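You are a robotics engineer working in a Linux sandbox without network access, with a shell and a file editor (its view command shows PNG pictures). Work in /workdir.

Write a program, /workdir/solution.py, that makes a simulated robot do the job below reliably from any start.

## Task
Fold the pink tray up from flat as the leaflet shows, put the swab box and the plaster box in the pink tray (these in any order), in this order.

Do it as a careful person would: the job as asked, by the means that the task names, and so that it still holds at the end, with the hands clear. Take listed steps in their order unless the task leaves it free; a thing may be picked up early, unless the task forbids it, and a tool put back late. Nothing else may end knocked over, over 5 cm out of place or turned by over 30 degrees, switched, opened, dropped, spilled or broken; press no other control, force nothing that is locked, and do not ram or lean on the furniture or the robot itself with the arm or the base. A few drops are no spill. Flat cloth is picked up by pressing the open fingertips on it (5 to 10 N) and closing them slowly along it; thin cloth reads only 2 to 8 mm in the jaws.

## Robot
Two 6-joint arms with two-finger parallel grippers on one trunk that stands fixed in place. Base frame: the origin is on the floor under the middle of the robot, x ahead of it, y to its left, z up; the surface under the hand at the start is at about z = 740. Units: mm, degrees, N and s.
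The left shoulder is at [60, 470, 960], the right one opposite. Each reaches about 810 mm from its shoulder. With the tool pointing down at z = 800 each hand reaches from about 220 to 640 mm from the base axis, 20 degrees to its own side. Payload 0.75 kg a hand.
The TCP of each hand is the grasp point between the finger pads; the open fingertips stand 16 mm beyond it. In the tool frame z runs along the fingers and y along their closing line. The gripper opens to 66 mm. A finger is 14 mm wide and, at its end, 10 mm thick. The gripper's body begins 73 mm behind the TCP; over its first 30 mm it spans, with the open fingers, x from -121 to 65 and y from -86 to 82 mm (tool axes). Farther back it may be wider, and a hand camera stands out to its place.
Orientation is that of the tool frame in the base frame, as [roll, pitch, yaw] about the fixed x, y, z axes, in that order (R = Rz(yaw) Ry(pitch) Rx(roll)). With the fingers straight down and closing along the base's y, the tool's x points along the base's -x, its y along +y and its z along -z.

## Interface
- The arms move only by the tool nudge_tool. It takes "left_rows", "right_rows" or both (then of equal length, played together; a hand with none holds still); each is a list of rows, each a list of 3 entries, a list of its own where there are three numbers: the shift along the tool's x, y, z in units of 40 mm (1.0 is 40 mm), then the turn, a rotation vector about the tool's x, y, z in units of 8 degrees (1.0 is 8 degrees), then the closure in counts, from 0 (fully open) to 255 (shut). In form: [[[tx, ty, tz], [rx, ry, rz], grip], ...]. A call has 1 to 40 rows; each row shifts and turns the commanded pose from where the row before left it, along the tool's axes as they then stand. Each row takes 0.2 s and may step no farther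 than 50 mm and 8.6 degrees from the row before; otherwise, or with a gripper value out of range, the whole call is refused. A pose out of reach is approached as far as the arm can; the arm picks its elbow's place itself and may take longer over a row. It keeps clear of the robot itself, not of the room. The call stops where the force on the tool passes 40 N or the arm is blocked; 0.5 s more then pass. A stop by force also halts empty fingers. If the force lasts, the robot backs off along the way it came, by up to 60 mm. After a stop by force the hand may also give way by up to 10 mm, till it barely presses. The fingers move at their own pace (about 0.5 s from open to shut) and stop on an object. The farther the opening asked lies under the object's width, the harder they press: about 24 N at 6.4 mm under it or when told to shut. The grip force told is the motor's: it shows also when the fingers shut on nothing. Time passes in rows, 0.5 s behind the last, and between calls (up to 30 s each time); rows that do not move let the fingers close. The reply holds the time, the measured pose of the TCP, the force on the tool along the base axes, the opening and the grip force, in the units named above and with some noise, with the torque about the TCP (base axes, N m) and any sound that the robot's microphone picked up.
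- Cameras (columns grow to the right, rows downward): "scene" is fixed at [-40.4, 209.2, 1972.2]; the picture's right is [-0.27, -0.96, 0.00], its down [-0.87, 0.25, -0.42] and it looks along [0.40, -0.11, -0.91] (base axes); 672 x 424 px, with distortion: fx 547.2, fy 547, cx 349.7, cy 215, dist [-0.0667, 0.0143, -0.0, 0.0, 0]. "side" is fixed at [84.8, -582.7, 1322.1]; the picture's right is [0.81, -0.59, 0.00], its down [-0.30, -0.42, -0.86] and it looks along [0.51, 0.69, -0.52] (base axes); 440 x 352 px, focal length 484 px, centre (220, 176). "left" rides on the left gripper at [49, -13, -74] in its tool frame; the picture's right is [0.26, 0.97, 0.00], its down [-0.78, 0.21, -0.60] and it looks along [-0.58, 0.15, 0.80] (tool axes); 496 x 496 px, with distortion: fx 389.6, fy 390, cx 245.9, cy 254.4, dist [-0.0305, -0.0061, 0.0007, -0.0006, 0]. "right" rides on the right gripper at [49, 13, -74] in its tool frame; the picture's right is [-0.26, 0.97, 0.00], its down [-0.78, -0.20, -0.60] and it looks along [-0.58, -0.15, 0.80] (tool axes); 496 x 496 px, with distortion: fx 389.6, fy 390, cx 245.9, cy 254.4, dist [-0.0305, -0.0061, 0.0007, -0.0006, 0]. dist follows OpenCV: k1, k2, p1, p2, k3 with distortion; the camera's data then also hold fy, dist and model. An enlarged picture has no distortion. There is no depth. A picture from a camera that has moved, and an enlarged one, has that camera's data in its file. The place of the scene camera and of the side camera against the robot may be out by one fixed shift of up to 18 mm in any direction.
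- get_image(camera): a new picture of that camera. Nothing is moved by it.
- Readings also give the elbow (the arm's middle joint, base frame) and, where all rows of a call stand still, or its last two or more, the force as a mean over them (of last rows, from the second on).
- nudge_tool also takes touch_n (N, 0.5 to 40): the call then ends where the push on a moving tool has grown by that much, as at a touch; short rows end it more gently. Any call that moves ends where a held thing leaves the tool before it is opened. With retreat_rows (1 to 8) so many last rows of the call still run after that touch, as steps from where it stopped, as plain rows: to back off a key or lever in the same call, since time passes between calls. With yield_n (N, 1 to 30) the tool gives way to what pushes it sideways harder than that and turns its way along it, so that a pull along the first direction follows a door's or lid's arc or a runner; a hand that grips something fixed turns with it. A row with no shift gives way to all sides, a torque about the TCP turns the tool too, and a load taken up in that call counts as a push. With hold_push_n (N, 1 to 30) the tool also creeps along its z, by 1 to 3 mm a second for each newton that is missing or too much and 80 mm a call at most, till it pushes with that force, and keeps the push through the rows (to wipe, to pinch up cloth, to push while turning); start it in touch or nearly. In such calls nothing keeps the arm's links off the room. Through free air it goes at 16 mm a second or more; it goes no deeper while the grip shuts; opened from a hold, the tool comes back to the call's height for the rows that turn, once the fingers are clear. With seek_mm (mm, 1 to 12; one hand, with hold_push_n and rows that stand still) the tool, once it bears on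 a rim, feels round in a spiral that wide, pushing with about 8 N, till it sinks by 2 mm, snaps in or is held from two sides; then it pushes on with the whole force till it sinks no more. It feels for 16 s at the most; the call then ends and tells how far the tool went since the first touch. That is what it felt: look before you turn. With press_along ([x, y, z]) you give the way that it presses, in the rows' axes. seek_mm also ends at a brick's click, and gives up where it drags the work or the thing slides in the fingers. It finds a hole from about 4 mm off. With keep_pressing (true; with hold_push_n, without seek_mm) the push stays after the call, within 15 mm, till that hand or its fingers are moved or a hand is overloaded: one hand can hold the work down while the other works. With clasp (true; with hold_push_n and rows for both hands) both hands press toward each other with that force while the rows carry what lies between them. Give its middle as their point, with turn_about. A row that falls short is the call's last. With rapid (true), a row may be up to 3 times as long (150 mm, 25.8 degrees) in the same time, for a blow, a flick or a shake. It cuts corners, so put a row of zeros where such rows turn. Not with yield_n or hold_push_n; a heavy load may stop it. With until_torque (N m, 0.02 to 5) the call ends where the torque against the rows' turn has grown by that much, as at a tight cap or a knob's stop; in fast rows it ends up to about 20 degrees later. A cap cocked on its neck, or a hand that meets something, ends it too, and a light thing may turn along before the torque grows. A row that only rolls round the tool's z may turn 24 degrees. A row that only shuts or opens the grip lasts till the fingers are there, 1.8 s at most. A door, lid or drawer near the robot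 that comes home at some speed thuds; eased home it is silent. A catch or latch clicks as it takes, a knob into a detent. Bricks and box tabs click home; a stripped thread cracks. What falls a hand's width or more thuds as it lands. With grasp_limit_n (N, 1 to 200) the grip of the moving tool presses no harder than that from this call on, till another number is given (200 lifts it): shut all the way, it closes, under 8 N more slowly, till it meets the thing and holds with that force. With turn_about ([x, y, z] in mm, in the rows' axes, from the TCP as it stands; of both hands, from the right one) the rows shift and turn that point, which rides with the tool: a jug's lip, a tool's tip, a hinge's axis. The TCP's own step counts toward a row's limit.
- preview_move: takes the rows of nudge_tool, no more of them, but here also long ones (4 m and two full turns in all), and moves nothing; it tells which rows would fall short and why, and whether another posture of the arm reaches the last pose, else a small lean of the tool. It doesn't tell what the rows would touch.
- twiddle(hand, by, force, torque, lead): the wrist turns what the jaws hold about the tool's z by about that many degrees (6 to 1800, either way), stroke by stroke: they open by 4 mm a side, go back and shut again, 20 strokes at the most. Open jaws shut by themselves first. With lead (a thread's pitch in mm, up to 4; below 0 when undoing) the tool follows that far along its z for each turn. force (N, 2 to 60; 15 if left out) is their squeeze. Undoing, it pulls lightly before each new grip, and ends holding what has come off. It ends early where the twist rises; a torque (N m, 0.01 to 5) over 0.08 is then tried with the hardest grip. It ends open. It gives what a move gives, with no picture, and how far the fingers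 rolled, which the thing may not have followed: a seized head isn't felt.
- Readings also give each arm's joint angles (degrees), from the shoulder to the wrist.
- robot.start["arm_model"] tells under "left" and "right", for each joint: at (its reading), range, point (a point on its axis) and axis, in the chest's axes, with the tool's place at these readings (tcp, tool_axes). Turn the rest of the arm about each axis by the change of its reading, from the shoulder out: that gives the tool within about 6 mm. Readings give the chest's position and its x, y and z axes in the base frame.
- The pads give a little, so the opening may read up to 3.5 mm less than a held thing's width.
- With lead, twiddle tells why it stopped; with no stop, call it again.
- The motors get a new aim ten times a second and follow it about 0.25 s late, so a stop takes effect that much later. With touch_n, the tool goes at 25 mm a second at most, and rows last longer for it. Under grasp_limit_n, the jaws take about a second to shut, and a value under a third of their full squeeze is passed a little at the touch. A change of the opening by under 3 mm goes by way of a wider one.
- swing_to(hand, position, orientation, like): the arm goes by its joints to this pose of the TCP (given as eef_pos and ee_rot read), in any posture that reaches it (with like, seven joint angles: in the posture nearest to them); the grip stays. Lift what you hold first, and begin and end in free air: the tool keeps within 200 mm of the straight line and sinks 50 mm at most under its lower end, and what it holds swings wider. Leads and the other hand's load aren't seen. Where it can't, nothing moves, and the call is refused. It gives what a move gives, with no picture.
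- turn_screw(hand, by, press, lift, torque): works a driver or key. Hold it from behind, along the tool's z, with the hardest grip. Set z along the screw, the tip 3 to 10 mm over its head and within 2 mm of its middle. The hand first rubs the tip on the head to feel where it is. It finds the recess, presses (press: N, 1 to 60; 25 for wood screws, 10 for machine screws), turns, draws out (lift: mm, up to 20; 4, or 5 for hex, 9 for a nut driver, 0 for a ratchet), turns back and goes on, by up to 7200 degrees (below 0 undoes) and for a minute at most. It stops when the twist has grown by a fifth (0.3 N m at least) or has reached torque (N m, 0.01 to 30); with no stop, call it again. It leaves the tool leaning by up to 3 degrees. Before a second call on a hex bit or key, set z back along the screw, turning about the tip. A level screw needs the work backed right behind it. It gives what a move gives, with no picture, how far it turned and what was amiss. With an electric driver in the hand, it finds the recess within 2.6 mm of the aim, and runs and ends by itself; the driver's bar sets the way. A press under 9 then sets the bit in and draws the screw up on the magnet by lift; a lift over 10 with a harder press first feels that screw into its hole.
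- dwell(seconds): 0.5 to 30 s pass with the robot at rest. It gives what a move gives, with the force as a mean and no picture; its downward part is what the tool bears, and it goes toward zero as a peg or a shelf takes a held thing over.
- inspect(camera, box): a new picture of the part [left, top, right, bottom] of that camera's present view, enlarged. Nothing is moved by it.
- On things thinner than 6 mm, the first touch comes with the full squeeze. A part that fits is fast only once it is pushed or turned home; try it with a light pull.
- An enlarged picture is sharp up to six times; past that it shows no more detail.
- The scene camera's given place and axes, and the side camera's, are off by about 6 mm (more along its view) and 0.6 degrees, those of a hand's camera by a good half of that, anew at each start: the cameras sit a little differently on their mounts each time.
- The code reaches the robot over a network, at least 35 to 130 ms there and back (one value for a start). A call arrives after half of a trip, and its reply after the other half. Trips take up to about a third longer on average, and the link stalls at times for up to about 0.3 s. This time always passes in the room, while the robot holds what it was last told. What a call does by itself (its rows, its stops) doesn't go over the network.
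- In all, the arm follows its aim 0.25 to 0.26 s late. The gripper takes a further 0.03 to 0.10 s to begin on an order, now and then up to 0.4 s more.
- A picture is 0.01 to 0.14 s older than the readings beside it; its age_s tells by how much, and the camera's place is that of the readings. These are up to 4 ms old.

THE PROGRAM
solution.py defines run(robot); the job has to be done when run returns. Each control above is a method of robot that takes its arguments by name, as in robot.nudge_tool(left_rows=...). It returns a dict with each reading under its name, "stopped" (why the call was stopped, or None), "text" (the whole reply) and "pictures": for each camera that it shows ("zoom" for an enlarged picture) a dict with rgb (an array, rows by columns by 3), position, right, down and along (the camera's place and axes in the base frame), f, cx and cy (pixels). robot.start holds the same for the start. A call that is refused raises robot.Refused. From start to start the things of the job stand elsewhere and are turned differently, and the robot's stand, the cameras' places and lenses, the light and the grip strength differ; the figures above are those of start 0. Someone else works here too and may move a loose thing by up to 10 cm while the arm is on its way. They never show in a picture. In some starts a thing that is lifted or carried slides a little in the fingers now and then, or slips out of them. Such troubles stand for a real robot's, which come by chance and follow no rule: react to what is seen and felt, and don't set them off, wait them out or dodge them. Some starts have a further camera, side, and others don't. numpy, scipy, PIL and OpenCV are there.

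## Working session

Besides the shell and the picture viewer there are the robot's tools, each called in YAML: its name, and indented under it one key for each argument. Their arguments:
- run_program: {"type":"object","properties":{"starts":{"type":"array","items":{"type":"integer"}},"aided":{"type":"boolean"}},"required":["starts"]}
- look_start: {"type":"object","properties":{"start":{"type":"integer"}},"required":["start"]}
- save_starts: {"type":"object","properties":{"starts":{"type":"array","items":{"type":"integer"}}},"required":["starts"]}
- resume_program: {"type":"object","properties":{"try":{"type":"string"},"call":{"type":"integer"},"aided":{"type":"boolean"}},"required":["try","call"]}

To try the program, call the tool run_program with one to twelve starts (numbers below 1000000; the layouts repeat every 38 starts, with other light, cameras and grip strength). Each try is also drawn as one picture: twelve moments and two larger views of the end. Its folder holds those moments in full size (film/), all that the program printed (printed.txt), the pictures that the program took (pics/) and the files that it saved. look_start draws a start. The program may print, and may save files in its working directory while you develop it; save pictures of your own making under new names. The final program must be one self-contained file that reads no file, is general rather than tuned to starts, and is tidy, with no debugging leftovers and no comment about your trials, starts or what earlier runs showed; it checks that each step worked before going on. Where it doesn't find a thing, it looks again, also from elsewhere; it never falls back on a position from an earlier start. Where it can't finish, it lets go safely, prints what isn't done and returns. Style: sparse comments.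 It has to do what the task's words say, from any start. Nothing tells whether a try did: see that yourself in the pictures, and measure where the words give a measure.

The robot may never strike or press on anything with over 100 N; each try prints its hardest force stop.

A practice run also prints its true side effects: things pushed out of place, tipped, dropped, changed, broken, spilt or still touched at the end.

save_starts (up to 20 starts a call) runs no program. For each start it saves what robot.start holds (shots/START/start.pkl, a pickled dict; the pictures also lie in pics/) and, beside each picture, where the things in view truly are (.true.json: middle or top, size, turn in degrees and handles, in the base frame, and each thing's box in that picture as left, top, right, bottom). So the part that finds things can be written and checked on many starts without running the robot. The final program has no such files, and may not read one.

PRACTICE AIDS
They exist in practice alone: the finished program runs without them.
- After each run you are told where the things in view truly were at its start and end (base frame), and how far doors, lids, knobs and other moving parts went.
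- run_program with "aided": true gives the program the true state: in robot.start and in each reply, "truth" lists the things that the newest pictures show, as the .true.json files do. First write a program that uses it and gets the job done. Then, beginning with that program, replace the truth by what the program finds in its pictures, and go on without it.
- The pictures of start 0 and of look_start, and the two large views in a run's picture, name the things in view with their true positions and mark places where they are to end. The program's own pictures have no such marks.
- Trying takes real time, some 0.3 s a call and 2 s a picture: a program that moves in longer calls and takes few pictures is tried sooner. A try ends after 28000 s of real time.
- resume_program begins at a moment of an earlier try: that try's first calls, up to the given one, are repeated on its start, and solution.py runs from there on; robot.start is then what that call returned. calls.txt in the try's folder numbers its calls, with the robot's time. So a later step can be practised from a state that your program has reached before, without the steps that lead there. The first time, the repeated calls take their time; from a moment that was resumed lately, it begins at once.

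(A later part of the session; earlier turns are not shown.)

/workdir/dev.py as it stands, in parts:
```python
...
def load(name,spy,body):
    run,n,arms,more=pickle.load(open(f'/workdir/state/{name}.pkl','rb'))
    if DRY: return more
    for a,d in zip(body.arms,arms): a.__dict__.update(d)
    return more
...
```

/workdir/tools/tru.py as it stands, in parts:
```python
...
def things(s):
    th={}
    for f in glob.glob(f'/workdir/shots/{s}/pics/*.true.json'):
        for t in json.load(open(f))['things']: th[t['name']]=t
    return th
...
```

```bash
cd /workdir; cat job.py; cat dev.py; cat tools/log.sh tools/last.sh tools/dry.py
```

```text
from cal import *
import dev
def corner(tool, opening=0, toward=-Z):
    """The fingertips' corner or edge that lies farthest toward a direction."""
    return np.r_[np.clip((toward @ tool)[:2] * 30, -1, 1) * [6.5, 7 + opening / 2], 16]
class Job:
    def __init__(s,robot):
        s.body=Body(robot); s.arms=s.body.arms; s.move=s.body.move; s.robot=robot; s.tray=None
    def other(s,arm): return s.arms[arm is s.arms[0]]
    def say(s,tag,*arms):
        o=f'{s.robot.n} {tag}: '
        for a in arms[:1]: o+=f"{a.name[0]} tip{s.tray.local(a.point())} err{(a.point()-a.point(q=a.aim))@s.tray.axes} F{-a.force@s.tray.axes} "
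        print(o+s.robot.angles())
    def look(s,half=170,cam='scene',at=(0,0,15)):
        c=s.pic0[cam]; d=s.tray(*at)-c['position']; z=d@c['along']
        x=c['cx']+c['f']*(d@c['right'])/z; y=c['cy']+c['f']*(d@c['down'])/z; h=half*c['f']/z; H,W=c['rgb'].shape[:2]
        return s.robot.inspect(camera=cam,box=[int(max(0,x-h*W/H)),int(max(0,y-h)),int(min(W,x+h*W/H)),int(min(H,y+h))])['pictures']['zoom']
    def track(s):
        if s.tray is None or not dev.DRY: s.tray=Frame(*s.robot.pose())
    def rise(s,arm,height,step=15):
        p=arm.point(q=arm.aim)
        if arm.push.any(): p=arm.point(); arm.line(p,push=arm.push*Z,rows=2); arm.line(p+Z,push=0*Z,rows=3)
        if p[2]<TABLE+height: arm.line(np.r_[p[:2],TABLE+height],step=step)
    def park(s,*arms):
        for a in arms or s.arms:
            s.rise(a,110); a.swing(np.array([300,-a.side*310,900.]),Frame(0,0,-90).tool(-90,a.side*12),opening=a.opening)
        s.move()
    def attempt(s,stroke,*args):
        try: stroke(*args)
        except Trouble as e:
            print('CUT',str(e)[:70]); [s.say('after',a) for a in s.arms]
            for a in s.arms: a.forget(); a.opening>1 and (a.line(opening=66),a.wait(3)); s.rise(a,90,8)
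            s.move(); s.park()
        s.look(); s.track(); s.say('parked')
    def press(s,force,*arms):
        for _ in range(6):
            for a in arms:
                at=corner(a.pose(a.aim)[1]); p=a.point(at,a.aim); p[2]=a.point(at)[2]-.5; a.line(p,at=at,push=-force*Z,rows=4,step=3)
            s.move(); s.say('press',*arms)
            if all(a.force[2]>.6*force and abs(a.point()[2]-a.point(q=a.aim)[2])<2 for a in arms): return
        raise Trouble('the hand does not feel the table')
    def drag(s,goal,span=95,v=0):
        T=s.tray; level=Frame(0,0,-90)
        for a in s.arms:
            tool=level.tool(-90,a.side*20,-8); a.swing(T(a.side*span,v,80),tool,corner(tool),0); a.line(T(a.side*span,v,8),at=corner(tool),step=10)
        s.move(); s.press(10,*s.arms); touch={a:(a.q,TABLE+1.6) for a in s.arms}
        at={a:corner(a.pose(a.aim)[1]) for a in s.arms}; spot={a:T.local(a.point(at[a],a.aim)) for a in s.arms}
        d=goal.pose-T.pose; n=int(max(np.linalg.norm(goal(*p)-T(*p)) for p in spot.values())/6)+1; load={a:10 for a in s.arms}; o=''
        for k in np.r_[.2,.5,1:n+1]:
            for a in s.arms:
                p=Frame(*(T.pose+d*k/n))(*spot[a]); way=p-a.point(at[a],a.aim); load[a]+=np.clip(.5*(13-a.force[2]),-5,3)
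                a.line(p,at=at[a],push=-load[a]*Z+min(k+.5,1.5)*4*way/(np.linalg.norm(way)+.2),rows=2)
            s.move(); o+=' '+'/'.join(f'{a.force[2]:.0f}' for a in s.arms)
        print('drag',o,[round(v) for v in load.values()])
        s.tray=goal; s.say('dragged',*s.arms); s.touch={a.name:[touch[a],(a.q,TABLE+1.6)] for a in s.arms}
        s.park()
    def calibrate(s):
        T=s.tray
        for a in s.arms:
            k=a.side; V=[]; a.opening=66
            for head,lu,lv,u,v,z in((0,-5,0,70,-30,150),(-45,10,-10,70,-20,120),(-90,25,0,90,-20,130),(-90,-5,-10,110,-50,110),(-135,15,15,60,-50,130),(-180,25,0,60,-40,110),(-175,5,-10,70,20,120)):
                a.swing(T(k*u,v,z),T.tool(-90+k*(head+90),k*lu,lv)); a.wait(1); s.move(); V.append(snap(s.body,a))
            s.park(a); calibrate(a,V,T,s.touch[a.name])
    def angle(s,name):
        if name not in s.robot.now: print('  (stale)',name)
        return s.robot.T.get(name,{}).get('now',0)
    def hold(s,arm,u,v,force=18,lean=18,inward=90,lean_v=0):
        T=s.tray; tool=T.tool(-90-inward*arm.side,arm.side*lean,lean_v); at=corner(tool); s.rise(arm,70)
        arm.swing(T(u,v,85),tool,at,0); arm.line(T(u,v,12),at=at,step=12); arm.line(T(u,v,1.6),at=at,step=3); arm.wait(1); arm.line(push=-force*Z,rows=5)
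    def lift_edge(s,arm,edge,start,end,tool,at,preload=5,aside=0,brace=4):
        """edge(a): point and direction of the free edge"""
        T=s.tray; p,d=edge(start); out=d*[1,1,0]/np.hypot(*d[:2]); height=p[2]-TABLE; below=Z*min(height+.5,16)
        arm.line(p-below+7*out+10*Z,tool,at,step=12)
        arm.line(p-below+5*out,at=at,step=3); arm.wait(1); s.move(); s.say('down',arm)
        arm.line(p-below,at=at,step=2,push=aside-preload*d); arm.wait(1); h=s.other(arm); h.line(push=h.push+brace*out-aside*.7,rows=3); s.move(); s.say('preload',arm)
        for a in np.r_[start+np.arange(1,14,1.4),np.arange(start+15,end,3),end]:
            p,d=edge(a); arm.line(p-below,at=at,push=(aside-preload*d)*np.clip((80-a)/45,0,1))
            if start<28 and len(arm.plan)==14: s.move(); s.say(f'lifting {a:.0f}',arm); s.say('  holder',s.other(arm))
        arm.wait(1); s.move(); s.say(f'lift {a:.0f}',arm)
        return below
    def wall_stroke(s,k,arm,start,over,tries=0):
        T=s.tray; holder=s.other(arm); m=arm.side; low=start<28; u=m*((16 if k>0 else 10) if low else 32); out=k*T.axes[:,1]; lean=m*(24 if low else 16)
        tool=T.tool(-90-m*90,lean,-k*4); at=corner(tool,0,-out-Z)
        edge=lambda a,r=47.2:(T(u,k*(61+r*cos(a)),.8+r*sin(a)),cos(a)*out+sin(a)*Z)
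        if low and k>0: s.hold(holder,-m*16,3,19,35,15,-10)
        elif low: s.hold(holder,-m*10,15,18,39,-30,19)
        else: s.hold(holder,-m*38,-k*35,13,24)
        s.move(); arm.swing(edge(start)[0]*[1,1,0]+6*out+(TABLE+75)*Z,tool,at,0); s.move(); s.say('held',holder,arm)
        if low:
            s.lift_edge(arm,edge,start,88,tool,at,(4 if k>0 else 12)+1.5*tries,-m*T.axes[:,0]*(3 if k>0 else 2),(6 if k>0 else 8)+.5*tries)
            for a in 75,55,35: arm.line(edge(a,52+(75-a)/4)[0],at=at,push=0*Z,step=9)
        else:
            s.lift_edge(arm,edge,start,max(start+18,90),tool,at,2*(start<50))
            for a in np.linspace(95,over,9): arm.line(edge(a,33)[0]+.8*edge(a-90)[1],T.tool(-90-m*90,lean,k*(a-110)/6),at=at)
            arm.wait(1); s.move(); s.say(f'fold {over}',arm); s.say('  holder',holder)
            for a in np.linspace(over,75,6): arm.line(edge(a,33+(over-a)/4)[0],at=at)
        s.rise(arm,75); s.move(); s.say('free',arm,holder); s.park()
    def ear_stroke(s,k,arm,start,over):
        T=s.tray; holder=s.other(arm); m=arm.side
        def stance(a,z,back=0,r=42):
            way=np.array([-m*sin(a),-k*cos(a),0]); tool=T.tool(-90,-16*way[0]+m*4,max(-15*way[1],-11))
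            at=corner(tool,0,.035*T.axes@way)
            return T(m*(88.4+r*cos(a)),k*(61-r*sin(a)),z)-(back+.8)*T.axes@way,tool,at
        s.hold(holder,-m*48,-k*38,16,26); s.move(); arm.swing(*stance(start,85,22),opening=0); arm.line(*stance(start,60,22),step=9); arm.line(*stance(start,14,20),step=6); s.move(); s.say('down',arm,holder)
        for a in np.linspace(start,over,int((over-start)/7)+2):
            arm.line(*stance(a,np.interp(a,[0,40,90,165],[14,17,17,8])),step=5)
            if len(arm.plan)>13: s.move(); s.say(f'ear {a:.0f}',arm)
        arm.wait(1); s.move(); s.say(f'ear {over}',arm)
        for a in np.linspace(over,60,9): arm.line(*stance(a,9))
        s.rise(arm,75); s.move(); s.say('free',arm,holder); s.park()
    def straighten(s,arm):
        T=s.tray; holder=s.other(arm); m=arm.side; s.hold(holder,-m*45,0,lean=22); s.move()
        for k in 1,-1:
            tool=T.tool(-90,m*18,k*4); at=corner(tool,0,-k*T.axes[:,1])*[1,0,1]
            arm.swing(T(m*45,k*100,75),tool,at,0); arm.line(T(m*45,k*100,34),at=at,step=7); arm.line(T(m*45,k*56,34),at=at,step=4); arm.wait(1); s.move(); s.say('straight',arm)
            arm.line(T(m*45,k*85,34),at=at,step=7); s.rise(arm,75); s.move(); s.say('free',arm)
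        s.park()
    def side_stroke(s,arm,angles,pre=128,reach=38):
        T=s.tray; holder=s.other(arm); m=arm.side; out=m*T.axes[:,0]; L=np.array([46.9,4.8,46.3]); b=np.cumsum(angles)
        def edge(a):
            c=b+a*np.array([.4,.85,1])
            return T(m*(90.8+L@cos(c)),0,.8+L@sin(c)),cos(c[2])*out+sin(c[2])*Z
        eu,ez=L@cos(b),L@sin(b); low=ez<14; opening=0 if low else 66
        tool=T.tool(-90,-m*4); at=corner(tool,opening,-out)*[0,1,1]; lead=np.sign(at[1])
        s.hold(holder,m*(5 if low else -40),0,15,24); s.move(); arm.swing(edge(0)[0]*[1,1,0]+(6 if low else 14)*out+(TABLE+85)*Z,tool,at,opening); s.move(); s.say('held',holder,arm)
        if low:
            s.lift_edge(arm,edge,0,70-b[2],tool,at,4)
            arm.line(edge(55-b[2])[0]+14*out,at=at,push=0*Z,step=5); s.rise(arm,85); s.move(); s.say('free',arm); s.park(); return
        below=46.3-reach; radius=np.hypot(eu,ez); first=np.degrees(np.arctan2(ez,eu))
        arm.line(T(m*(90.8+eu+12),0,ez-below+1),at=at,step=7); arm.line(T(m*(90.8+eu+2),0,ez-below+1),at=at,step=4)
        for a in np.linspace(first,60,12):
            r=np.interp(a,[first,60],[radius,min(radius,87)]); arm.line(T(m*(90.8+r*cos(a)),0,r*sin(a)-below),at=at)
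        s.move(); s.say('raised',arm)
        e=lambda a:np.array([cos(a),sin(a)])
        def stance(outer,fold,gap,early):
            lean=np.interp(outer+fold,[90,130],[-4,min(10,90-outer)]); apex=[90.8,.8]+46.9*e(outer); past=outer+fold>180-lean
            p=apex+4.8*e(outer+(fold-10 if early else 70))+(reach-7*past)*e(outer+fold)+.8*e(outer+fold-90)
            w=np.clip((apex-p)@e(-lean)+.8+gap,6,66)
            arm.line(T(m*p[0],0,p[1]),T.tool(-90,m*lean),np.array([0,lead*(w/2+7*(not past)),16]),w)
        K=np.array([(31,55,60),(26,85,60),(np.interp(pre,[128,145],[15,7]),pre,60),(24,pre-22,60),(45,pre*.75,60),(68,pre*.72,60),(80,103,20),(82,118,8),(84,133,2),(86,146,1),(88,158,0),(89,170,0),(90,180,0)])
        def go(tag):
            try: s.move()
            except Trouble as e:
                if 'left the tool' not in str(e): raise
            s.say(f'{tag} w{arm.width}',arm)
        for k in range(1,len(K)):
            for f in(.2,.4,.6,.8,1) if k<6 else (.33,.67,1): stance(*(K[k-1]+f*(K[k]-K[k-1])),K[k][0]*0+(k<6))
            go(f'roll {K[k][:2].round()}')
            if k==9: s.park(holder)
        arm.line(opening=6); arm.wait(3); go('light'); s.look(80,'side')
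        for i in range(2): arm.line(arm.point(q=arm.aim)-3*Z,push=-(6+6*i)*Z,rows=4); go('down')
        arm.line(opening=3); arm.wait(3); go('firm')
        arm.line(arm.point(q=arm.aim)-3*Z,push=-20*Z,rows=4); go('down')
        arm.line(arm.point(),push=0*Z,rows=3); go('eased')
        arm.line(opening=10); arm.wait(2); go('open'); arm.line(arm.point(q=arm.aim)-8*out,opening=66,rows=3); arm.wait(2); go('wide'); s.rise(arm,85); s.move(); s.say('free',arm); s.park()
"""practice harness: logging, checkpoints, truth"""
import sys,os,pickle,time
import numpy as np
np.set_printoptions(precision=1,suppress=True,linewidth=170)
DRY=False
KEYS=('time','left_','right_','chest','left joints','right joints')
class Spy:
    def __init__(s,robot): s._r=robot; s.n=0; s.start=robot.start; s.Refused=robot.Refused; s.T={}; s.seen={}; s.note(robot.start); s.hook=None
    def note(s,r):
        s.last=r; s.now={t['name'].replace('pink tray ','').replace('pink ',''):t for t in r.get('truth',[])}; s.T.update(s.now); s.seen.update({n:t.get('now',0) for n,t in s.now.items()})
    def __getattr__(s,k):
        f=getattr(s._r,k)
        def g(**kw):
            r=f(**kw); s.n+=1
            if k!='preview_move': s.note(r)
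            if k=='nudge_tool':
                ex=' / '.join(l for l in r['text'].split('\n') if not l.startswith(KEYS))
                if (ex and not ex.endswith(' N')) or r['stopped']: print('TEXT',s.n,ex,r['stopped'])
            return r
        return g
    def pose(s):
        t=s.now.get('tray') or s.T['tray']; c=np.array(t['centre'][:2]); y=t['yaw']; y=y if y<0 else y-180
        a=np.radians(y); u=np.array([np.cos(a),np.sin(a)]); num=den=0
        for n,p in s.now.items():
            if 'outer wall' in n and 'pivot' in p or ('wall' in n and ('left' in n or 'right' in n) and 'pivot' in p):
                d=np.array(p['pivot'][:2])-c; l=d@u; num+=l*(u[0]*d[1]-u[1]*d[0]); den+=l*l
        return np.r_[c,y+(np.degrees(num/den) if den else 0)]
    def angles(s):
        o=f"{s.pose()} z{s.T['tray']['centre'][2]-741:.0f} t{s.T['tray']['tilt']} | " if 'tray' in s.T else ''
        return o+' '.join(''.join(w[0] for w in n.split()).upper()+f"={t['now']:.0f}" for n,t in sorted(s.now.items()) if abs(t.get('now',0))>.9 and ('wall' in n or 'ear' in n))
def begin(robot):
    sys.stdout=open('log.txt','w',buffering=1); watch(); return Spy(robot)
def save(name,spy,body,**more):
    run=os.path.basename(os.getcwd())
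    pickle.dump((run,spy.n,[a.__dict__ for a in body.arms],more),open(f'/workdir/state/{run}_{name}.pkl','wb')); print('CHECKPOINT',f'{run}_{name}','call',spy.n)
def load(name,spy,body):
    run,n,arms,more=pickle.load(open(f'/workdir/state/{name}.pkl','rb'))
    if DRY: return more
    for a,d in zip(body.arms,arms): a.__dict__.update(d)
    return more
def watch():
    import core
    old=core.Arm.learn; f=open('joints.pkl','wb')
    def learn(s,cut):
        if not cut: pickle.dump((s.name,s.command,s.slack,s.play,s.q,core.torques(s.q,s.force,s.torque),s.aim,s.push),f); f.flush()
        old(s,cut)
    core.Arm.learn=learn
#!/bin/bash
/workdir/tools/last.sh | grep -v -e held -e stale -e parked | sed 's/z0 t0 //; s/  */ /g; s/\[ /[/g; s/\. / /g' | cut -c1-${1:-200}
#!/bin/bash
d=$(ls -d /workdir/runs/* | tail -${1:-1} | head -1); echo $d; cat $d/log.txt
"""kinematic dry run of solution.py: catches code errors, reach, hand-hand clearance"""
import sys,os,pickle,runpy; sys.path[:0]=['/workdir','/workdir/tools']
from core import *
import tru
def cloud(side):
    B=[((-25,25),(-65-side,65+side),(-103,-73)),((-121,0),(-27,27),(-130,-73)),((30,65),(-25,25),(-100,-70)),((-30,30),(-40,40),(-200,-100)),((-22,22),(-22,22),(-70,-25)),((-7,7),(-10,10),(-25,16))]
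    P=[]
    for b in B:
        g=np.stack(np.meshgrid(*[np.linspace(*r,max(2,int((r[1]-r[0])/12)+1)) for r in b]),-1).reshape(-1,3); P.append(g)
    return np.concatenate(P)
CL=cloud(0); CO=cloud(21)
class Mock:
    Refused=RuntimeError
    def __init__(s,n):
        s.start=pickle.load(open(f'/workdir/shots/{n}/start.pkl','rb')); s.truth=list(tru.things(n).values()); s.start['truth']=s.truth; s.n=0
        s.P={h:Arm(h,s.start).read_pose for h in('left','right')}; s.r=dict(s.start); s.prev={h:Arm(h,s.start).q for h in s.P}; s.sl={h:np.zeros(6) for h in s.P}; s.eff=dict(s.prev); s.worst=999; s.log=open('/tmp/dry_clear.txt','w')
    def nudge_tool(s,**k):
        from scipy.spatial import cKDTree
        s.n+=1; r=dict(s.r); r['text']=''; n=max(len(k.get(h+'_rows',[])) for h in s.P); assert 1<=n<=40; worst=999; plate=999
        for i in range(n):
            for h in s.P:
                if h+'_rows' in k:
                    t,w,g=k[h+'_rows'][i]; p,R=s.P[h]; assert np.linalg.norm(t)<=1.25 and np.linalg.norm(w)<=1.075; s.P[h]=(p+R@np.array(t)*40,R@turn(np.array(w)*8)); r[h+'_width']=66*(1-g/255)
                    sh=np.array([60,470 if h=='left' else -470,960.]); c=joints_for(s.P[h][0]-sh,s.P[h][1]); s.eff[h]=np.clip(s.eff[h],c-PLAY-DRAG,c+PLAY+DRAG)
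            C={}
            for h in s.P:
                sh=np.array([60,470 if h=='left' else -470,960.]); p,R=chain(s.eff[h])[2:]; p=p+sh; low=p[2]+16*R[2,2]-7*abs(R[2,0])-10*abs(R[2,1]); f=max(0,741-low)
                p=p+f*Z; r[h+'_eef_pos']=p; r[h+'_ee_rot']=Rotation.from_matrix(R).as_euler('xyz',degrees=True); r[h+'_contact_force']=f*1.6*Z; r[h+'_ft_torque']=0*Z; C[h]=p+(CO if r[h+'_width']>30 else CL)@R.T
                plate=min(plate,np.maximum(C[h][:,0]-160,C[h][:,2]-833).min())
            worst=min(worst,cKDTree(C['left']).query(C['right'],distance_upper_bound=80)[0].min())
        if worst<25 or plate<15: print(f'call {s.n}: hands {worst:.0f} plate {plate:.0f}',file=sys.stderr)
        s.r=r; return r
    def get_image(s,camera): s.n+=1; return dict(text='',stopped=None,truth=s.truth,pictures={camera:s.start['pictures'][camera]})
    def inspect(s,camera,box): s.n+=1; return dict(text='',stopped=None,truth=s.truth,pictures={'zoom':s.start['pictures'][camera]})
    def dwell(s,seconds): s.n+=1; return s.r
    def preview_move(s,**k): s.n+=1; return dict(text='')
if __name__=='__main__':
    os.makedirs('/tmp/dry',exist_ok=True); os.chdir('/tmp/dry'); import dev; dev.DRY=True
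    runpy.run_path('/workdir/solution.py')['run'](Mock(int(sys.argv[1]) if sys.argv[1:] else 0))
    print('dry run ended;',*[l for l in open('/tmp/dry/log.txt') if 'TROUBLE' in l],file=sys.stderr)
```

```bash
cd /workdir; cat cal.py vis0.py tools/cam.py tools/tru.py tools/mont.py; ls runs | tail -8; ls state; ls runs/042_start0/ runs/042_start0/pics | head -80
```

```text
from core import *
import vis0
from vis0 import SA,SN
SPREAD=np.r_[[1.5]*6,1e-3,.12,.2,.5,.5,1e-3,15,15,4,3,3,3,.4,.4,.4,.004]
def snap(body,arm):
    pic=body.robot.get_image(camera=arm.name)['pictures'][arm.name]
    tcp,tool=arm.read_pose; P,N=vis0.rim_points(pic,3)
    return dict(q=arm.q,mp=(pic['position']-tcp)@tool,mR=tool.T@vis0.axes(pic),r=vis0.rays(pic,P),r2=vis0.rays(pic,P+N))
def calibrate(arm,views,F,touches=()):
    import dev
    if dev.DRY: return
    def cam(e,v):
        p,R=arm.pose(v['q'],e); return F.local(p+R@(v['mp']+e[15:18])),F.axes.T@R@v['mR']@turn(e[18:21])
    def pts(e,key='r'): return np.concatenate([vis0.on_plane(*cam(e,v),v[key]*[1+e[21],1+e[21],1])[0] for v in views])
    def low(e):
        o=[]
        for q,z in touches:
            p,R=arm.pose(q,e); o.append(p[2]+16*R[2,2]-6.5*abs(R[2,0])-7*abs(R[2,1])-z)
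        return np.array(o)
    e=arm.errors.copy()
    for sc in(50,40,30,20,14,10,7,5,3,2,1.5,1,1,1):
        Xp=pts(e); D=pts(e,'r2')-Xp; n=np.linalg.norm(D,axis=1); k,dist=vis0.nearest(Xp,D/n[:,None]); px=np.maximum((D*SN[k]).sum(1),.3*n)
        res=lambda e:np.r_[((pts(e)-SA[k])*SN[k]).sum(1)/px,low(e)]
        f=res(e); J=np.stack([(res(e+d)-f)*1e3 for d in np.diag(SPREAD)*1e-3],1)
        w=np.r_[1/(1+(dist/px/sc)**2)**2/(sc*sc*12),np.full(len(touches),2.)]
        e=e-SPREAD*np.linalg.solve(J.T@(J*w[:,None])+np.eye(22),J.T@(w*f)+e/SPREAD)
    arm.errors=e; ok=dist/px<2
    print(arm.name,'inl',ok.sum(),len(ok),'rms %.2f'%np.sqrt(np.mean((dist/px)[ok]**2)),'off',e[:6],'sag',e[6:12].round(2).tolist(),'bp',e[12:15],'mp',e[15:18],'touch',low(e))
import numpy as np, cv2
from scipy.spatial.transform import Rotation as Rot
from scipy import ndimage as ndi
Q=np.array([(0,108.2),(89.0,108.2),(89.0,106.6),(121,104.6),(145.9,91),(145.9,67.3),(142,63.5),(138.7,63.5),(138.7,59),(188.8,55.7),(188.8,44.5),(190.8,42.5),(190.8,22.5),(188.8,20.5),(188.8,0)])
SLOT=np.array([(84.8,19.7),(88.5,19.7),(88.5,45.4),(84.8,45.4),(84.8,19.7)])[::-1]
def _segs():
    A=[];B=[]
    for su in(1,-1):
        for sv in(1,-1):
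            for P in(Q,SLOT):
                P=(P*[su,sv])[::su*sv]; A+=list(P[:-1]); B+=list(P[1:])
    return np.array(A),np.array(B)
SA,SB=_segs(); SL=np.linalg.norm(SB-SA,axis=1); SD=(SB-SA)/SL[:,None]; SN=np.stack([-SD[:,1],SD[:,0]],1)
def chroma(rgb,s=0.8):
    im=cv2.GaussianBlur(rgb.astype(np.float32),(0,0),s)+4
    return np.log(im[...,0]/im[...,1]),np.log(im[...,2]/im[...,1]),im
def classes(rgb):
    a,b,im=chroma(rgb)
    lit=im[...,0]>38
    p=(a>.17)&(a<.55)&(b>-.15)&(b<.25)&lit
    pa,pb=(np.median(a[p]),np.median(b[p])) if p.sum()>200 else (.3,0)
    pink=(a>pa-.13)&(a<pa+.3)&(b>pb-.19)&lit
    wood=(b<pb-.24)&(a>0.05)&(a<.5)&(im[...,0]>25)
    return pink,wood,im
def rays(c,uv):
    K=np.array([[c['f'],0,c['cx']],[0,c.get('fy',c['f']),c['cy']],[0,0,1.]])
    n=cv2.undistortPoints(np.asarray(uv,float).reshape(-1,1,2),K,np.array(c['dist'],float) if 'dist' in c else None).reshape(-1,2)
    return np.c_[n,np.ones(len(n))]
def axes(c):
    U,_,V=np.linalg.svd(np.stack([c['right'],c['down'],c['along']],1)); return U@V
def rim_points(c,step=2):
    pink,wood,im=classes(c['rgb'])
    pink=ndi.binary_opening(pink,iterations=2)
    cs,_=cv2.findContours(pink.astype(np.uint8),cv2.RETR_LIST,cv2.CHAIN_APPROX_NONE)
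    cs=[k[::step,0] for k in cs if len(k)>25]
    if not cs: return np.zeros((0,2)),np.zeros((0,2))
    P=np.concatenate(cs)
    g=cv2.GaussianBlur(pink.astype(np.float32),(0,0),2); gy,gx=np.gradient(g)
    N=-np.stack([gx[P[:,1],P[:,0]],gy[P[:,1],P[:,0]]],1); N/=np.linalg.norm(N,axis=1,keepdims=True)+1e-9
    t=np.arange(-6,6.01,.5); S=P[:,None]+t[None,:,None]*N[:,None]; co=[S[...,1],S[...,0]]
    H,W=pink.shape
    ok=(ndi.map_coordinates(wood.astype(np.float32),co,order=0)[:,16:].mean(1)>.45)&(P.min(1)>6)&(P[:,0]<W-7)&(P[:,1]<H-7)
    B=ndi.map_coordinates(im[...,2],co,order=1); d=np.maximum(B[:,:-1]-B[:,1:],0)
    k=np.argmax(d[:,3:-5],1)+3; w=d*(np.abs(np.arange(d.shape[1])[None]-k[:,None])<=3); w=w*w
    off=(w*(t[:-1]+.25)).sum(1)/(w.sum(1)+1e-9)
    return (P+off[:,None]*N)[ok],N[ok]
def on_plane(p,R,r,z=1.6):
    d=r@R.T; s=(z-p[2])/np.minimum(d[:,2],-1e-3); return p[:2]+s[:,None]*d[:,:2],s
def nearest(X,Nn):
    d=X[:,None]-SA[None]; t=np.clip((d*SD).sum(2),0,SL); e=np.linalg.norm(d-t[...,None]*SD,axis=2)
    e=e+200*(Nn@SN.T<.3); k=e.argmin(1); return k,e[np.arange(len(k)),k]
def fit_cam(c,p0,R0,sp=12,sr=4,pts=None):
    """camera pose in the tray frame (z=0 table)"""
    P,N=pts or rim_points(c); r=rays(c,P); r2=rays(c,P+N)
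    p,R=p0.copy(),R0.copy(); x=np.zeros(6); W=np.r_[[1/sp]*3,[1/np.radians(sr)]*3]
    def pose(x): return p0+x[:3],Rot.from_rotvec(x[3:]).as_matrix()@R0
    for sc in(40,30,20,14,10,7,5,3,2,1.5,1,.8,.8,.8):
        X,_=on_plane(*pose(x),r); X2,_=on_plane(*pose(x),r2); D=X2-X
        k,e=nearest(X,D/np.linalg.norm(D,axis=1,keepdims=True)); px=np.maximum((D*SN[k]).sum(1),.3*np.linalg.norm(D,axis=1))
        res=lambda x:((on_plane(*pose(x),r)[0]-SA[k])*SN[k]).sum(1)/px
        f=res(x); J=np.stack([(res(x+1e-5*np.eye(6)[i])-f)/1e-5 for i in range(6)],1)
        w=1/(1+(e/px/sc)**2)**2/(sc*sc*8)
        Hs=J.T@(J*w[:,None])+np.diag(W*W); x=x-np.linalg.solve(Hs,J.T@(w*f)+W*W*x)
    inl=e/px<1.5
    return *pose(x),dict(n=len(P),inl=int(inl.sum()),rms=float(np.sqrt(np.mean(f[inl]**2))) if inl.any() else 9,cov=np.linalg.inv(Hs),P=P,ok=inl,X=X)
import numpy as np, json, cv2, pickle, glob
from PIL import Image
np.set_printoptions(precision=1, suppress=True, linewidth=160)
def load(path):
    c=json.load(open(path[:-4]+'.json')); c={k:(np.array(v,float) if isinstance(v,list) else v) for k,v in c.items()}
    c['rgb']=np.array(Image.open(path).convert('RGB')); return c
def proj(c,P):
    d=np.asarray(P,float)-c['position']; z=d@c['along']; x=d@c['right']/z; y=d@c['down']/z
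    if 'dist' in c:
        k1,k2,p1,p2,k3=c['dist']; r=x*x+y*y; g=1+k1*r+k2*r*r+k3*r**3
        x,y=x*g+2*p1*x*y+p2*(r+2*x*x), y*g+p1*(r+2*y*y)+2*p2*x*y
    return np.stack([c['cx']+c['f']*x,c['cy']+c.get('fy',c['f'])*y],-1)
def ortho(c,x0,x1,y0,y1,z,res):
    X,Y=np.meshgrid(np.arange(x1,x0,-res),np.arange(y1,y0,-res),indexing='ij')
    uv=proj(c,np.stack([X,Y,np.full_like(X,z,dtype=float)],-1)).astype(np.float32)
    return cv2.remap(c['rgb'],uv[...,0],uv[...,1],cv2.INTER_CUBIC)
import json,glob,numpy as np
def things(s):
    th={}
    for f in glob.glob(f'/workdir/shots/{s}/pics/*.true.json'):
        for t in json.load(open(f))['things']: th[t['name']]=t
    return th
def frame(th):
    t=th['pink tray']; c=np.array(t['centre'][:2]); y=t['yaw']; y=y if y<0 else y-180
    a=np.radians(y); u=np.array([np.cos(a),np.sin(a)]); num=den=0
    for n,p in th.items():
        if n.startswith('pink tray') and 'wall' in n and ('left' in n or 'right' in n):
            for k in('centre','pivot'):
                d=np.array(p[k][:2])-c; l=d@u; num+=l*(u[0]*d[1]-u[1]*d[0]); den+=l*l
    return c,y+(np.degrees(num/den) if den else 0)
import sys,glob
from PIL import Image,ImageDraw
# mont.py out cols scale files...
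out,cols,sc=sys.argv[1],int(sys.argv[2]),float(sys.argv[3])
fs=sys.argv[4:]
ims=[Image.open(f).convert('RGB') for f in fs]
ims=[i.resize((int(i.width*sc),int(i.height*sc)),Image.LANCZOS) for i in ims]
W=max(i.width for i in ims);H=max(i.height for i in ims)
M=Image.new('RGB',(W*cols,H*((len(ims)+cols-1)//cols)))
for k,(f,i) in enumerate(zip(fs,ims)):
    ImageDraw.Draw(i).text((3,3),f.split('/')[-1],fill=(255,255,0))
    M.paste(i,((k%cols)*W,(k//cols)*H))
M.save(out)
038_start0
039_start0
040_start0
041_start0
042_start0
043_start0
044_start0
045_start0
018_start0_cal.pkl
020_start0_cal.pkl
023_start0_cal.pkl
030_start0_walls.pkl
dry_cal.pkl
dry_d.pkl
dry_ears.pkl
dry_tray.pkl
dry_walls.pkl
runs/042_start0/:
calls.txt
film
film.png
joints.pkl
log.txt
pics
printed.txt
solution.py

runs/042_start0/pics:
051_zoom.json
051_zoom.png
052_zoom.json
052_zoom.png
071_zoom.json
071_zoom.png
085_zoom.json
085_zoom.png
099_zoom.json
099_zoom.png
112_zoom.json
112_zoom.png
125_zoom.json
125_zoom.png
136_zoom.json
136_zoom.png
148_zoom.json
148_zoom.png
160_zoom.json
160_zoom.png
172_zoom.json
172_zoom.png
183_zoom.json
183_zoom.png
193_zoom.json
193_zoom.png
204_zoom.json
204_zoom.png
214_zoom.json
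214_zoom.png
225_zoom.json
225_zoom.png
235_zoom.json
235_zoom.png
244_zoom.json
244_zoom.png
255_zoom.json
255_zoom.png
263_zoom.json
263_zoom.png
268_zoom.json
268_zoom.png
275_zoom.json
275_zoom.png
279_zoom.json
279_zoom.png
285_zoom.json
285_zoom.png
290_zoom.json
290_zoom.png
```

```bash
cd /workdir; sed 's/z0 t0 //; s/  */ /g; s/\[ /[/g; s/\. / /g' runs/042_start0/log.txt | grep -v -e held -e stale | tail -60 | cut -c1-220
```

```text
125 down: r tip[129.2 -91 11.7] err[1.5 0.8 -1.1] F[-0.1 0.4 -1.6] [386 -4 -88.2] | BW=58 FW=77 LFE=-12 RBE=85 RFE=-12
126 ear 30: r tip[128.9 -46.9 13.7] err[0.3 -0.3 -0.7] F[2.7 -0.8 2.1] [386 -4 -88.2] | BW=58 FW=84 LFE=-12 RBE=85 RFE=35
127 ear 78: r tip[104.1 -23.9 13.4] err[-0.2 -2.5 -1.3] F[-3.2 3.9 -1.5] [386 -4 -88.2] | BW=58 FW=81 LFE=-12 RBE=85 RFE=86
128 ear 126: r tip[70.8 -22.6 7.9] err[1.5 0.5 -2.6] F[-3.7 3.4 -0.8] [386 -4 -88.2] | BW=58 FW=80 LFE=-12 RBE=85 RFE=134
129 ear 168: r tip[53.5 -38.6 6 ] err[4.7 6.7 -0.2] F[-6.3 1.1 -3.9] [386 -4 -88.2] | BW=58 FW=72 LFE=-12 RBE=85 RFE=160
130 free: r tip[115.9 -30.8 73.2] err[0.1 -2.5 -1.8] F[-1 0.4 3.4] [386 -4 -88.2] | BW=58 FW=73 LFE=-12 RBE=85 RFE=86
132 parked: [386 -3 -88.2] | LFE=-12
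134 down: l tip[-130.3 93.9 6.2] err[-2.6 2.2 -6.2] F[-0.3 -0.4 -2.3] [386 -3 -88.2] | BW=58 FW=77 LFE=-12 RBE=85 RFE=92
135 ear 30: l tip[-132 48.2 7 ] err[-3.5 1.8 -7.2] F[-4.3 -6.2 1.4] [386 -4 -88.3] | BW=80 FW=77 LBE=30 LFE=-12 RBE=85 RFE=92
136 ear 78: l tip[-105 22.6 12.3] err[-0.8 1.2 -2.4] F[-2.9 -4 1.6] [386 -4 -88.3] | BW=77 FW=77 LBE=79 LFE=-12 RBE=85 RFE=92
137 ear 126: l tip[-67.6 28.8 12.5] err[1.7 5.8 2.1] F[4.9 3 -1.9] [386 -4 -88.3] | BW=71 FW=77 LBE=134 LFE=-12 RBE=85 RFE=92
138 ear 168: l tip[-50.5 46.3 5.5] err[-1.7 1.1 -1.1] F[6.2 4.5 -0.9] [386 -4 -88.3] | BW=59 FW=77 LBE=165 LFE=-12 RBE=85 RFE=92
139 free: l tip[-117 29.2 74.3] err[-1.3 1.1 -0.7] F[0.6 0.5 2.3] [386 -4 -88.3] | BW=59 FW=77 LBE=87 LFE=-12 RBE=85 RFE=93
141 parked: [385 -5 -88.3] | LFE=-12
143 down: l tip[-130.4 -90.4 11.8] err[-2.7 1.4 -1 ] F[0.2 -0.9 -1.1] [391 -6 -85.6] | BW=73 FW=77 LBE=86 LFE=-11 RBE=89 RFE=86
144 ear 30: l tip[-129.1 -46.7 13.9] err[-0.6 -0.2 -0.5] F[-3.1 -2 2 ] [391 -6 -85.5] | BW=73 FW=78 LBE=86 LFE=33 RBE=90 RFE=86
145 ear 78: l tip[-103.8 -20.9 14.7] err[0.4 0.5 0 ] F[3 4 -1.7] [391 -6 -85.5] | BW=73 FW=80 LBE=86 LFE=79 RBE=90 RFE=86
146 ear 126: l tip[-70 -23.9 9.4] err[-0.7 -0.9 -1 ] F[3.7 3.3 -1.7] [391 -6 -85.5] | BW=73 FW=78 LBE=86 LFE=128 RBE=90 RFE=86
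147 ear 168: l tip[-52 -42.3 5.7] err[-3.2 2.9 -0.5] F[5.2 2.2 -3 ] [391 -7 -85.4] | BW=74 FW=76 LBE=86 LFE=166 RBE=90 RFE=86
148 free: l tip[-115.4 -29.7 74.6] err[0.3 -1.6 -0.4] F[0.5 1.3 3.2] [391 -7 -85.2] | BW=74 FW=72 LBE=86 LFE=88 RBE=91 RFE=86
150 parked: [390 -8 -85.] | RFE=86
SIDES
153 straight: r tip[48.9 68.8 30.2] err[4 6.4 -3.4] F[2.8 -8.6 1.8] [391 -10 -85.] | BW=92 FW=72 LBE=86 LFE=88 RBE=85 RFE=86
154 free: r tip[45.5 91.8 71.4] err[0.6 0.3 -3.6] F[-0.7 0.8 1.5] [391 -10 -85.] | BW=75 FW=72 LBE=86 LFE=88 RBE=85 RFE=86
155 straight: r tip[46.5 -67.2 31.2] err[1.6 -4.7 -2.4] F[-2.6 7.3 -0.7] [391 -10 -85.] | BW=75 FW=92 LBE=86 LFE=88 RBE=85 RFE=86
156 free: r tip[45.7 -89.5 77.2] err[0.7 2 2.2] F[-1.1 0.5 2.1] [391 -10 -85.] | BW=75 FW=78 LBE=86 LFE=88 RBE=85 RFE=86
158 parked: [391 -9 -85.] | RFE=86
161 down: r tip[202.5 -0.3 1.8] err[1.7 -0.3 1.8] F[-9.4 12.4 -14.3] [392 -12 -85.] | BW=75 FW=78 LBE=86 LFE=88 RBE=85 RFE=86
162 preload: r tip[202.2 -0.2 1.9] err[6.4 -0.2 1.9] F[-17.2 13.3 -18.4] [392 -12 -85.] | BW=75 FW=78 LBE=86 LFE=88 RBE=85 RFE=86
163 lifting 24: r tip[193.9 0.3 25.9] err[3.1 0.4 -2.5] F[-5.3 -0.5 1.3] [392 -12 -85.] | BW=75 FW=78 LBE=86 LFE=88 RBE=85 RFE=86 RIW=13 ROW=2 RWT=13
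163 holder: l tip[13 2.3 5.9] err[2 2.3 1.6] F[1.6 -0.3 -19 ] [392 -12 -85.] | BW=75 FW=78 LBE=86 LFE=88 RBE=85 RFE=86 RIW=13 ROW=2 RWT=13
164 lifting 66: r tip[165.3 -0 63.7] err[4 -0 -3.4] F[-2.3 -0.3 1.4] [392 -12 -85.] | BW=75 FW=78 LBE=86 LFE=88 RBE=85 RFE=86 RIW=16 ROW=18 RWT=38
164 holder: l tip[13 2.2 5.9] err[2 2.2 1.6] F[1.8 -1.1 -18.5] [392 -12 -85.] | BW=75 FW=78 LBE=86 LFE=88 RBE=85 RFE=86 RIW=16 ROW=18 RWT=38
165 lift 70: r tip[159.8 0 67.8] err[2.3 0.1 -1.9] F[-3.2 1.3 0.7] [392 -12 -85.] | BW=75 FW=78 LBE=86 LFE=88 RBE=85 RFE=86 RIW=16 ROW=21 RWT=40
166 free: r tip[185.7 -0.6 82.3] err[0.5 -0.5 -2.7] F[0.2 0.7 2.8] [392 -12 -85.] | BW=75 FW=78 LBE=86 LFE=88 RBE=85 RFE=86 RIW=3 ROW=4 RWT=16
168 parked: [392 -12 -85.1] | RFE=86 RIW=3 RWT=16
171 raised: r tip[177.5 -0 62.7] err[3.3 -0 -5.2] F[-3.4 3.8 -0.4] [394 -14 -84.9] | BW=75 FW=78 LBE=86 LFE=88 RBE=85 RFE=86 RIW=16 ROW=26 RWT=54
172 roll [55 60 60] w65.9: r tip[143.4 1.8 67.2] err[1.6 1.8 -3.9] F[1.7 -1.6 -2 ] [394 -14 -84.9] | BW=75 FW=78 LBE=86 LFE=88 RBE=85 RFE=86 RIW=13 ROW=53 RWT=59
173 roll [68 72 60] w65.8: r tip[115.5 1.7 63 ] err[-2 1.7 -0.4] F[-2.1 3.7 -2.1] [394 -14 -84.9] | BW=74 FW=78 LBE=86 LFE=88 RBE=85 RFE=86 RIW=12 ROW=76 RWT=57
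174 roll [75 88 40] w65.8: r tip[101.4 2 53.3] err[-2.1 2 2.8] F[-2.1 2.4 -4 ] [394 -14 -84.9] | BW=75 FW=77 LBE=86 LFE=88 RBE=97 RFE=91 RIW=20 ROW=87 RWT=56
175 roll [78 103 20] w54.1: r tip[90.8 1.5 46.9] err[-2.5 1.5 4.6] F[-1.2 2 -6.1] [394 -14 -84.9] | BW=77 FW=78 LBE=86 LFE=88 RBE=104 RFE=98 RIW=45 ROW=92 RWT=45
177 roll [78 118 8] w39.3: r tip[82.2 2.3 45 ] err[-5 2.4 8.7] F[-5.5 4.4 -12.1] [394 -14 -84.9] | BW=78 FW=78 LBE=86 LFE=88 RBE=105 RFE=101 RIW=58 ROW=93 RWT=39
178 roll [80 133 1] w28.7: r tip[79 2.4 44.1] err[-4.5 2.4 13.9] F[-5.6 7 -16.4] [394 -14 -84.9] | BW=79 FW=78 LBE=86 LFE=88 RBE=102 RFE=99 RIW=76 ROW=92 RWT=28
179 roll [82 146 0] w26.1: r tip[80.7 2.7 40.4] err[-3 2.8 15.1] F[-8.6 7.9 -17.6] [394 -14 -84.9] | BW=79 FW=78 LBE=86 LFE=88 RBE=95 RFE=94 RIW=106 ROW=91 RWT=11
182 roll [87 158 0] w17.2: r tip[84.7 1 23.6] err[0.6 1 2.1] F[-4.3 4.2 -6.2] [394 -13 -84.9] | BW=81 FW=81 LBE=86 LFE=88 RBE=89 RFE=89 RIW=112 ROW=89 RWT=46
183 roll [89 170 0] w7.2: r tip[85.8 1.4 20.7] err[-0.5 1.4 1.3] F[-4.1 4 -6.5] [394 -9 -85.1] | BW=82 FW=82 LBE=86 LFE=88 RBE=90 RFE=90 RIW=123 ROW=90 RWT=54
184 after: l tip[-330.4 -65.3 160.9] err[0 0 0.] F[0.5 -0.9 -0.5] [394 -9 -85.2] z1 t0 | BW=83 FW=83 LBE=86 LFE=87 RBE=90 RFE=90 RIW=123 ROW=90 RWT=56
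184 after: r tip[86.2 1.2 19.7] err[0 0 0.] F[0.9 -1.4 -0.2] [394 -9 -85.2] z1 t0 | BW=83 FW=83 LBE=86 LFE=87 RBE=90 RFE=90 RIW=123 ROW=90 RWT=56
187 parked: [300 -219 -89.8] z166 t13 | BW=83 FW=83 LBE=86 LFE=87 RBE=90 RFE=90 RIW=123 ROW=90 RWT=56
188 after: l tip[-528.5 4.4 157.9] err[0 0 0.] F[0.4 0.4 0.8] [368 -156 -147.] z14 t9 | BW=75 FW=78 LBE=86 LFE=87 RBE=85 RFE=86 RIW=73 ROW=51 RWT=28
188 after: r tip[-4.1 -1.9 87.4] err[0 0 0.] F[1.8 -1.5 2.2] [368 -156 -147.] z14 t9 | BW=75 FW=78 LBE=86 LFE=87 RBE=85 RFE=86 RIW=73 ROW=51 RWT=28
191 parked: [368 -156 -147.] z14 t9 | BW=75 FW=78 RBE=85 RFE=86 RIW=73 ROW=51 RWT=28
CUT the left hand cannot reach its work [-47 67 19 4 95 10.]
193 after: l tip[-193.8 -431.1 158.9] err[8.9 -322.2 62.5] F[0.6 -2.4 0.9] [367 -156 -146.1] | BW=75 FW=78 LBE=86 LFE=87 LIW=1 LOW=4 LWT=1 RBE=84 RFE=86 RIW=73 ROW=50 RWT=28
193 after: r tip[-10.9 1.6 6.1] err[-0 1.6 1.9] F[5.2 -0.3 -16.2] [367 -156 -146.1] | BW=75 FW=78 LBE=86 LFE=87 LIW=1 LOW=4 LWT=1 RBE=84 RFE=86 RIW=73 ROW=50 RWT=28
196 parked: [367 -157 -145.9] | BW=75 RBE=84 RFE=86 RIW=73 ROW=50 RWT=28
CUT the left hand cannot reach its work [-47 67 19 4 95 9.]
198 after: l tip[-202.6 -427.6 160.2] err[2.5 -322.1 63.6] F[1.6 -0.7 0.3] [370 -155 -145.6] | BW=75 FW=78 LBE=86 LFE=87 LIW=1 LOW=4 LWT=1 RBE=84 RFE=86 RIW=73 ROW=50 RWT=28
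198 after: r tip[-11.7 1.5 6.4] err[-0.9 1.4 2.1] F[4.9 -0.1 -13.8] [370 -155 -145.6] | BW=75 FW=78 LBE=86 LFE=87 LIW=1 LOW=4 LWT=1 RBE=84 RFE=86 RIW=73 ROW=50 RWT=28
201 parked: [369 -157 -145.9] | BW=75 RBE=84 RFE=86 RIW=73 ROW=50 RWT=28
```

View /workdir/start0/pics/000_scene.png

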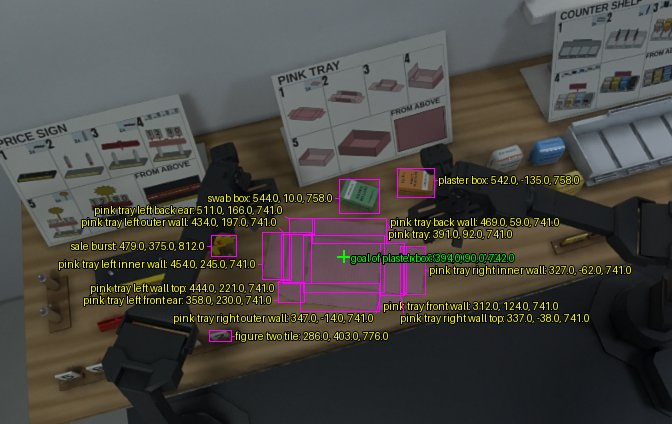

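```bash
cd /workdir; python -c "
import sys; sys.path.insert(0,'tools')
import tru
t=tru.things(0)
for k,v in t.items():
    if 'right' in k or k=='pink tray' or 'box' in k: print(v)
"; diff <(sed -n 1,200p runs/042_start0/solution.py) solution.py; tail -20 runs/042_start0/printed.txt
```

```text
{'name': 'pink tray', 'centre': [391.0, 92.0, 741.0], 'size': [181.0, 122.0, 2.0], 'yaw': -112.0, 'tilt': 0, 'foot_top_z': [740.0, 742.0], 'box': [7, -4, 125, 63]}
{'name': 'swab box', 'centre': [544.0, 10.0, 758.0], 'size': [54.0, 86.0, 36.0], 'yaw': 144.0, 'tilt': 0, 'foot_top_z': [740.0, 776.0]}
{'name': 'plaster box', 'centre': [542.0, -135.0, 758.0], 'size': [54.0, 86.0, 36.0], 'yaw': -24.0, 'tilt': 0, 'foot_top_z': [740.0, 776.0]}
{'name': 'pink tray right inner wall', 'centre': [327.0, -62.0, 741.0], 'handles': [[321.0, -76.0, 741.0]], 'moves': 'turns', 'axis': [-0.92, 0.38, 0.0], 'pivot': [336.0, -40.0, 741.0], 'now': 0.0, 'shut_open': [90.0, 0.0]}
{'name': 'pink tray right wall top', 'centre': [337.0, -38.0, 741.0], 'moves': 'turns', 'axis': [-0.92, 0.38, 0.0], 'pivot': [338.0, -36.0, 741.0], 'now': 0.0, 'shut_open': [90.0, 0.0]}
{'name': 'pink tray right outer wall', 'centre': [347.0, -14.0, 741.0], 'moves': 'turns', 'axis': [-0.92, 0.38, 0.0], 'pivot': [356.0, 8.0, 741.0], 'now': 0.0, 'shut_open': [90.0, 0.0]}
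8c8
<         J.look(); J.track(); J.attempt(J.drag,Frame(376,0,-88))
---
>         J.look(); J.track(); J.attempt(J.drag,Frame(379,-42,-88))
15c15
<                 J.attempt(J.wall_stroke,k,R,a,over); a=angle(n)
---
>                 J.attempt(J.wall_stroke,k,R,a,over,i); a=angle(n)
28c28
<         for arm,h in (R,78),(L,73):
---
>         for arm,h in (R,128),(L,142):
```

```bash
cd /workdir; python - <<'E'
import json,glob
for f in sorted(glob.glob('runs/042_start0/pics/*.json')):
    c=json.load(open(f)); print(f[-14:],[round(x) for x in c['position']],round(c['f']))
E
cat runs/042_start0/calls.txt | sed -n 170,190p | cut -c1-200
```

```text
/051_zoom.json [-40, 209, 1972] 1580
/052_zoom.json [-40, 209, 1972] 1580
/071_zoom.json [-40, 209, 1972] 1593
/085_zoom.json [-40, 209, 1972] 1593
/099_zoom.json [-40, 209, 1972] 1605
/112_zoom.json [-40, 209, 1972] 1605
/125_zoom.json [-40, 209, 1972] 1605
/136_zoom.json [-40, 209, 1972] 1604
/148_zoom.json [-40, 209, 1972] 1602
/160_zoom.json [-40, 209, 1972] 1605
/172_zoom.json [-40, 209, 1972] 1593
/183_zoom.json [-40, 209, 1972] 1605
/193_zoom.json [-40, 209, 1972] 1593
/204_zoom.json [-40, 209, 1972] 1604
/214_zoom.json [-40, 209, 1972] 1605
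/225_zoom.json [-40, 209, 1972] 1605
/235_zoom.json [-40, 209, 1972] 1605
/244_zoom.json [-40, 209, 1972] 1605
/255_zoom.json [-40, 209, 1972] 1605
/263_zoom.json [85, -583, 1322] 1488
/268_zoom.json [85, -583, 1322] 1488
/275_zoom.json [-40, 209, 1972] 1605
/279_zoom.json [-40, 209, 1972] 1579
/285_zoom.json [-40, 209, 1972] 1609
/290_zoom.json [-40, 209, 1972] 1608
170 497.5 s nudge_tool
171 497.6 s inspect
172 505.0 s nudge_tool
173 512.2 s nudge_tool
174 515.8 s nudge_tool
175 519.2 s nudge_tool
176 522.6 s nudge_tool
177 525.8 s nudge_tool
178 529.2 s nudge_tool
179 535.8 s nudge_tool
180 535.9 s inspect
181 543.1 s nudge_tool
182 547.7 s nudge_tool
183 551.0 s nudge_tool
184 554.4 s nudge_tool
185 557.8 s nudge_tool
186 561.0 s nudge_tool
187 564.4 s nudge_tool
188 571.0 s nudge_tool
189 571.1 s inspect
190 578.9 s nudge_tool
```

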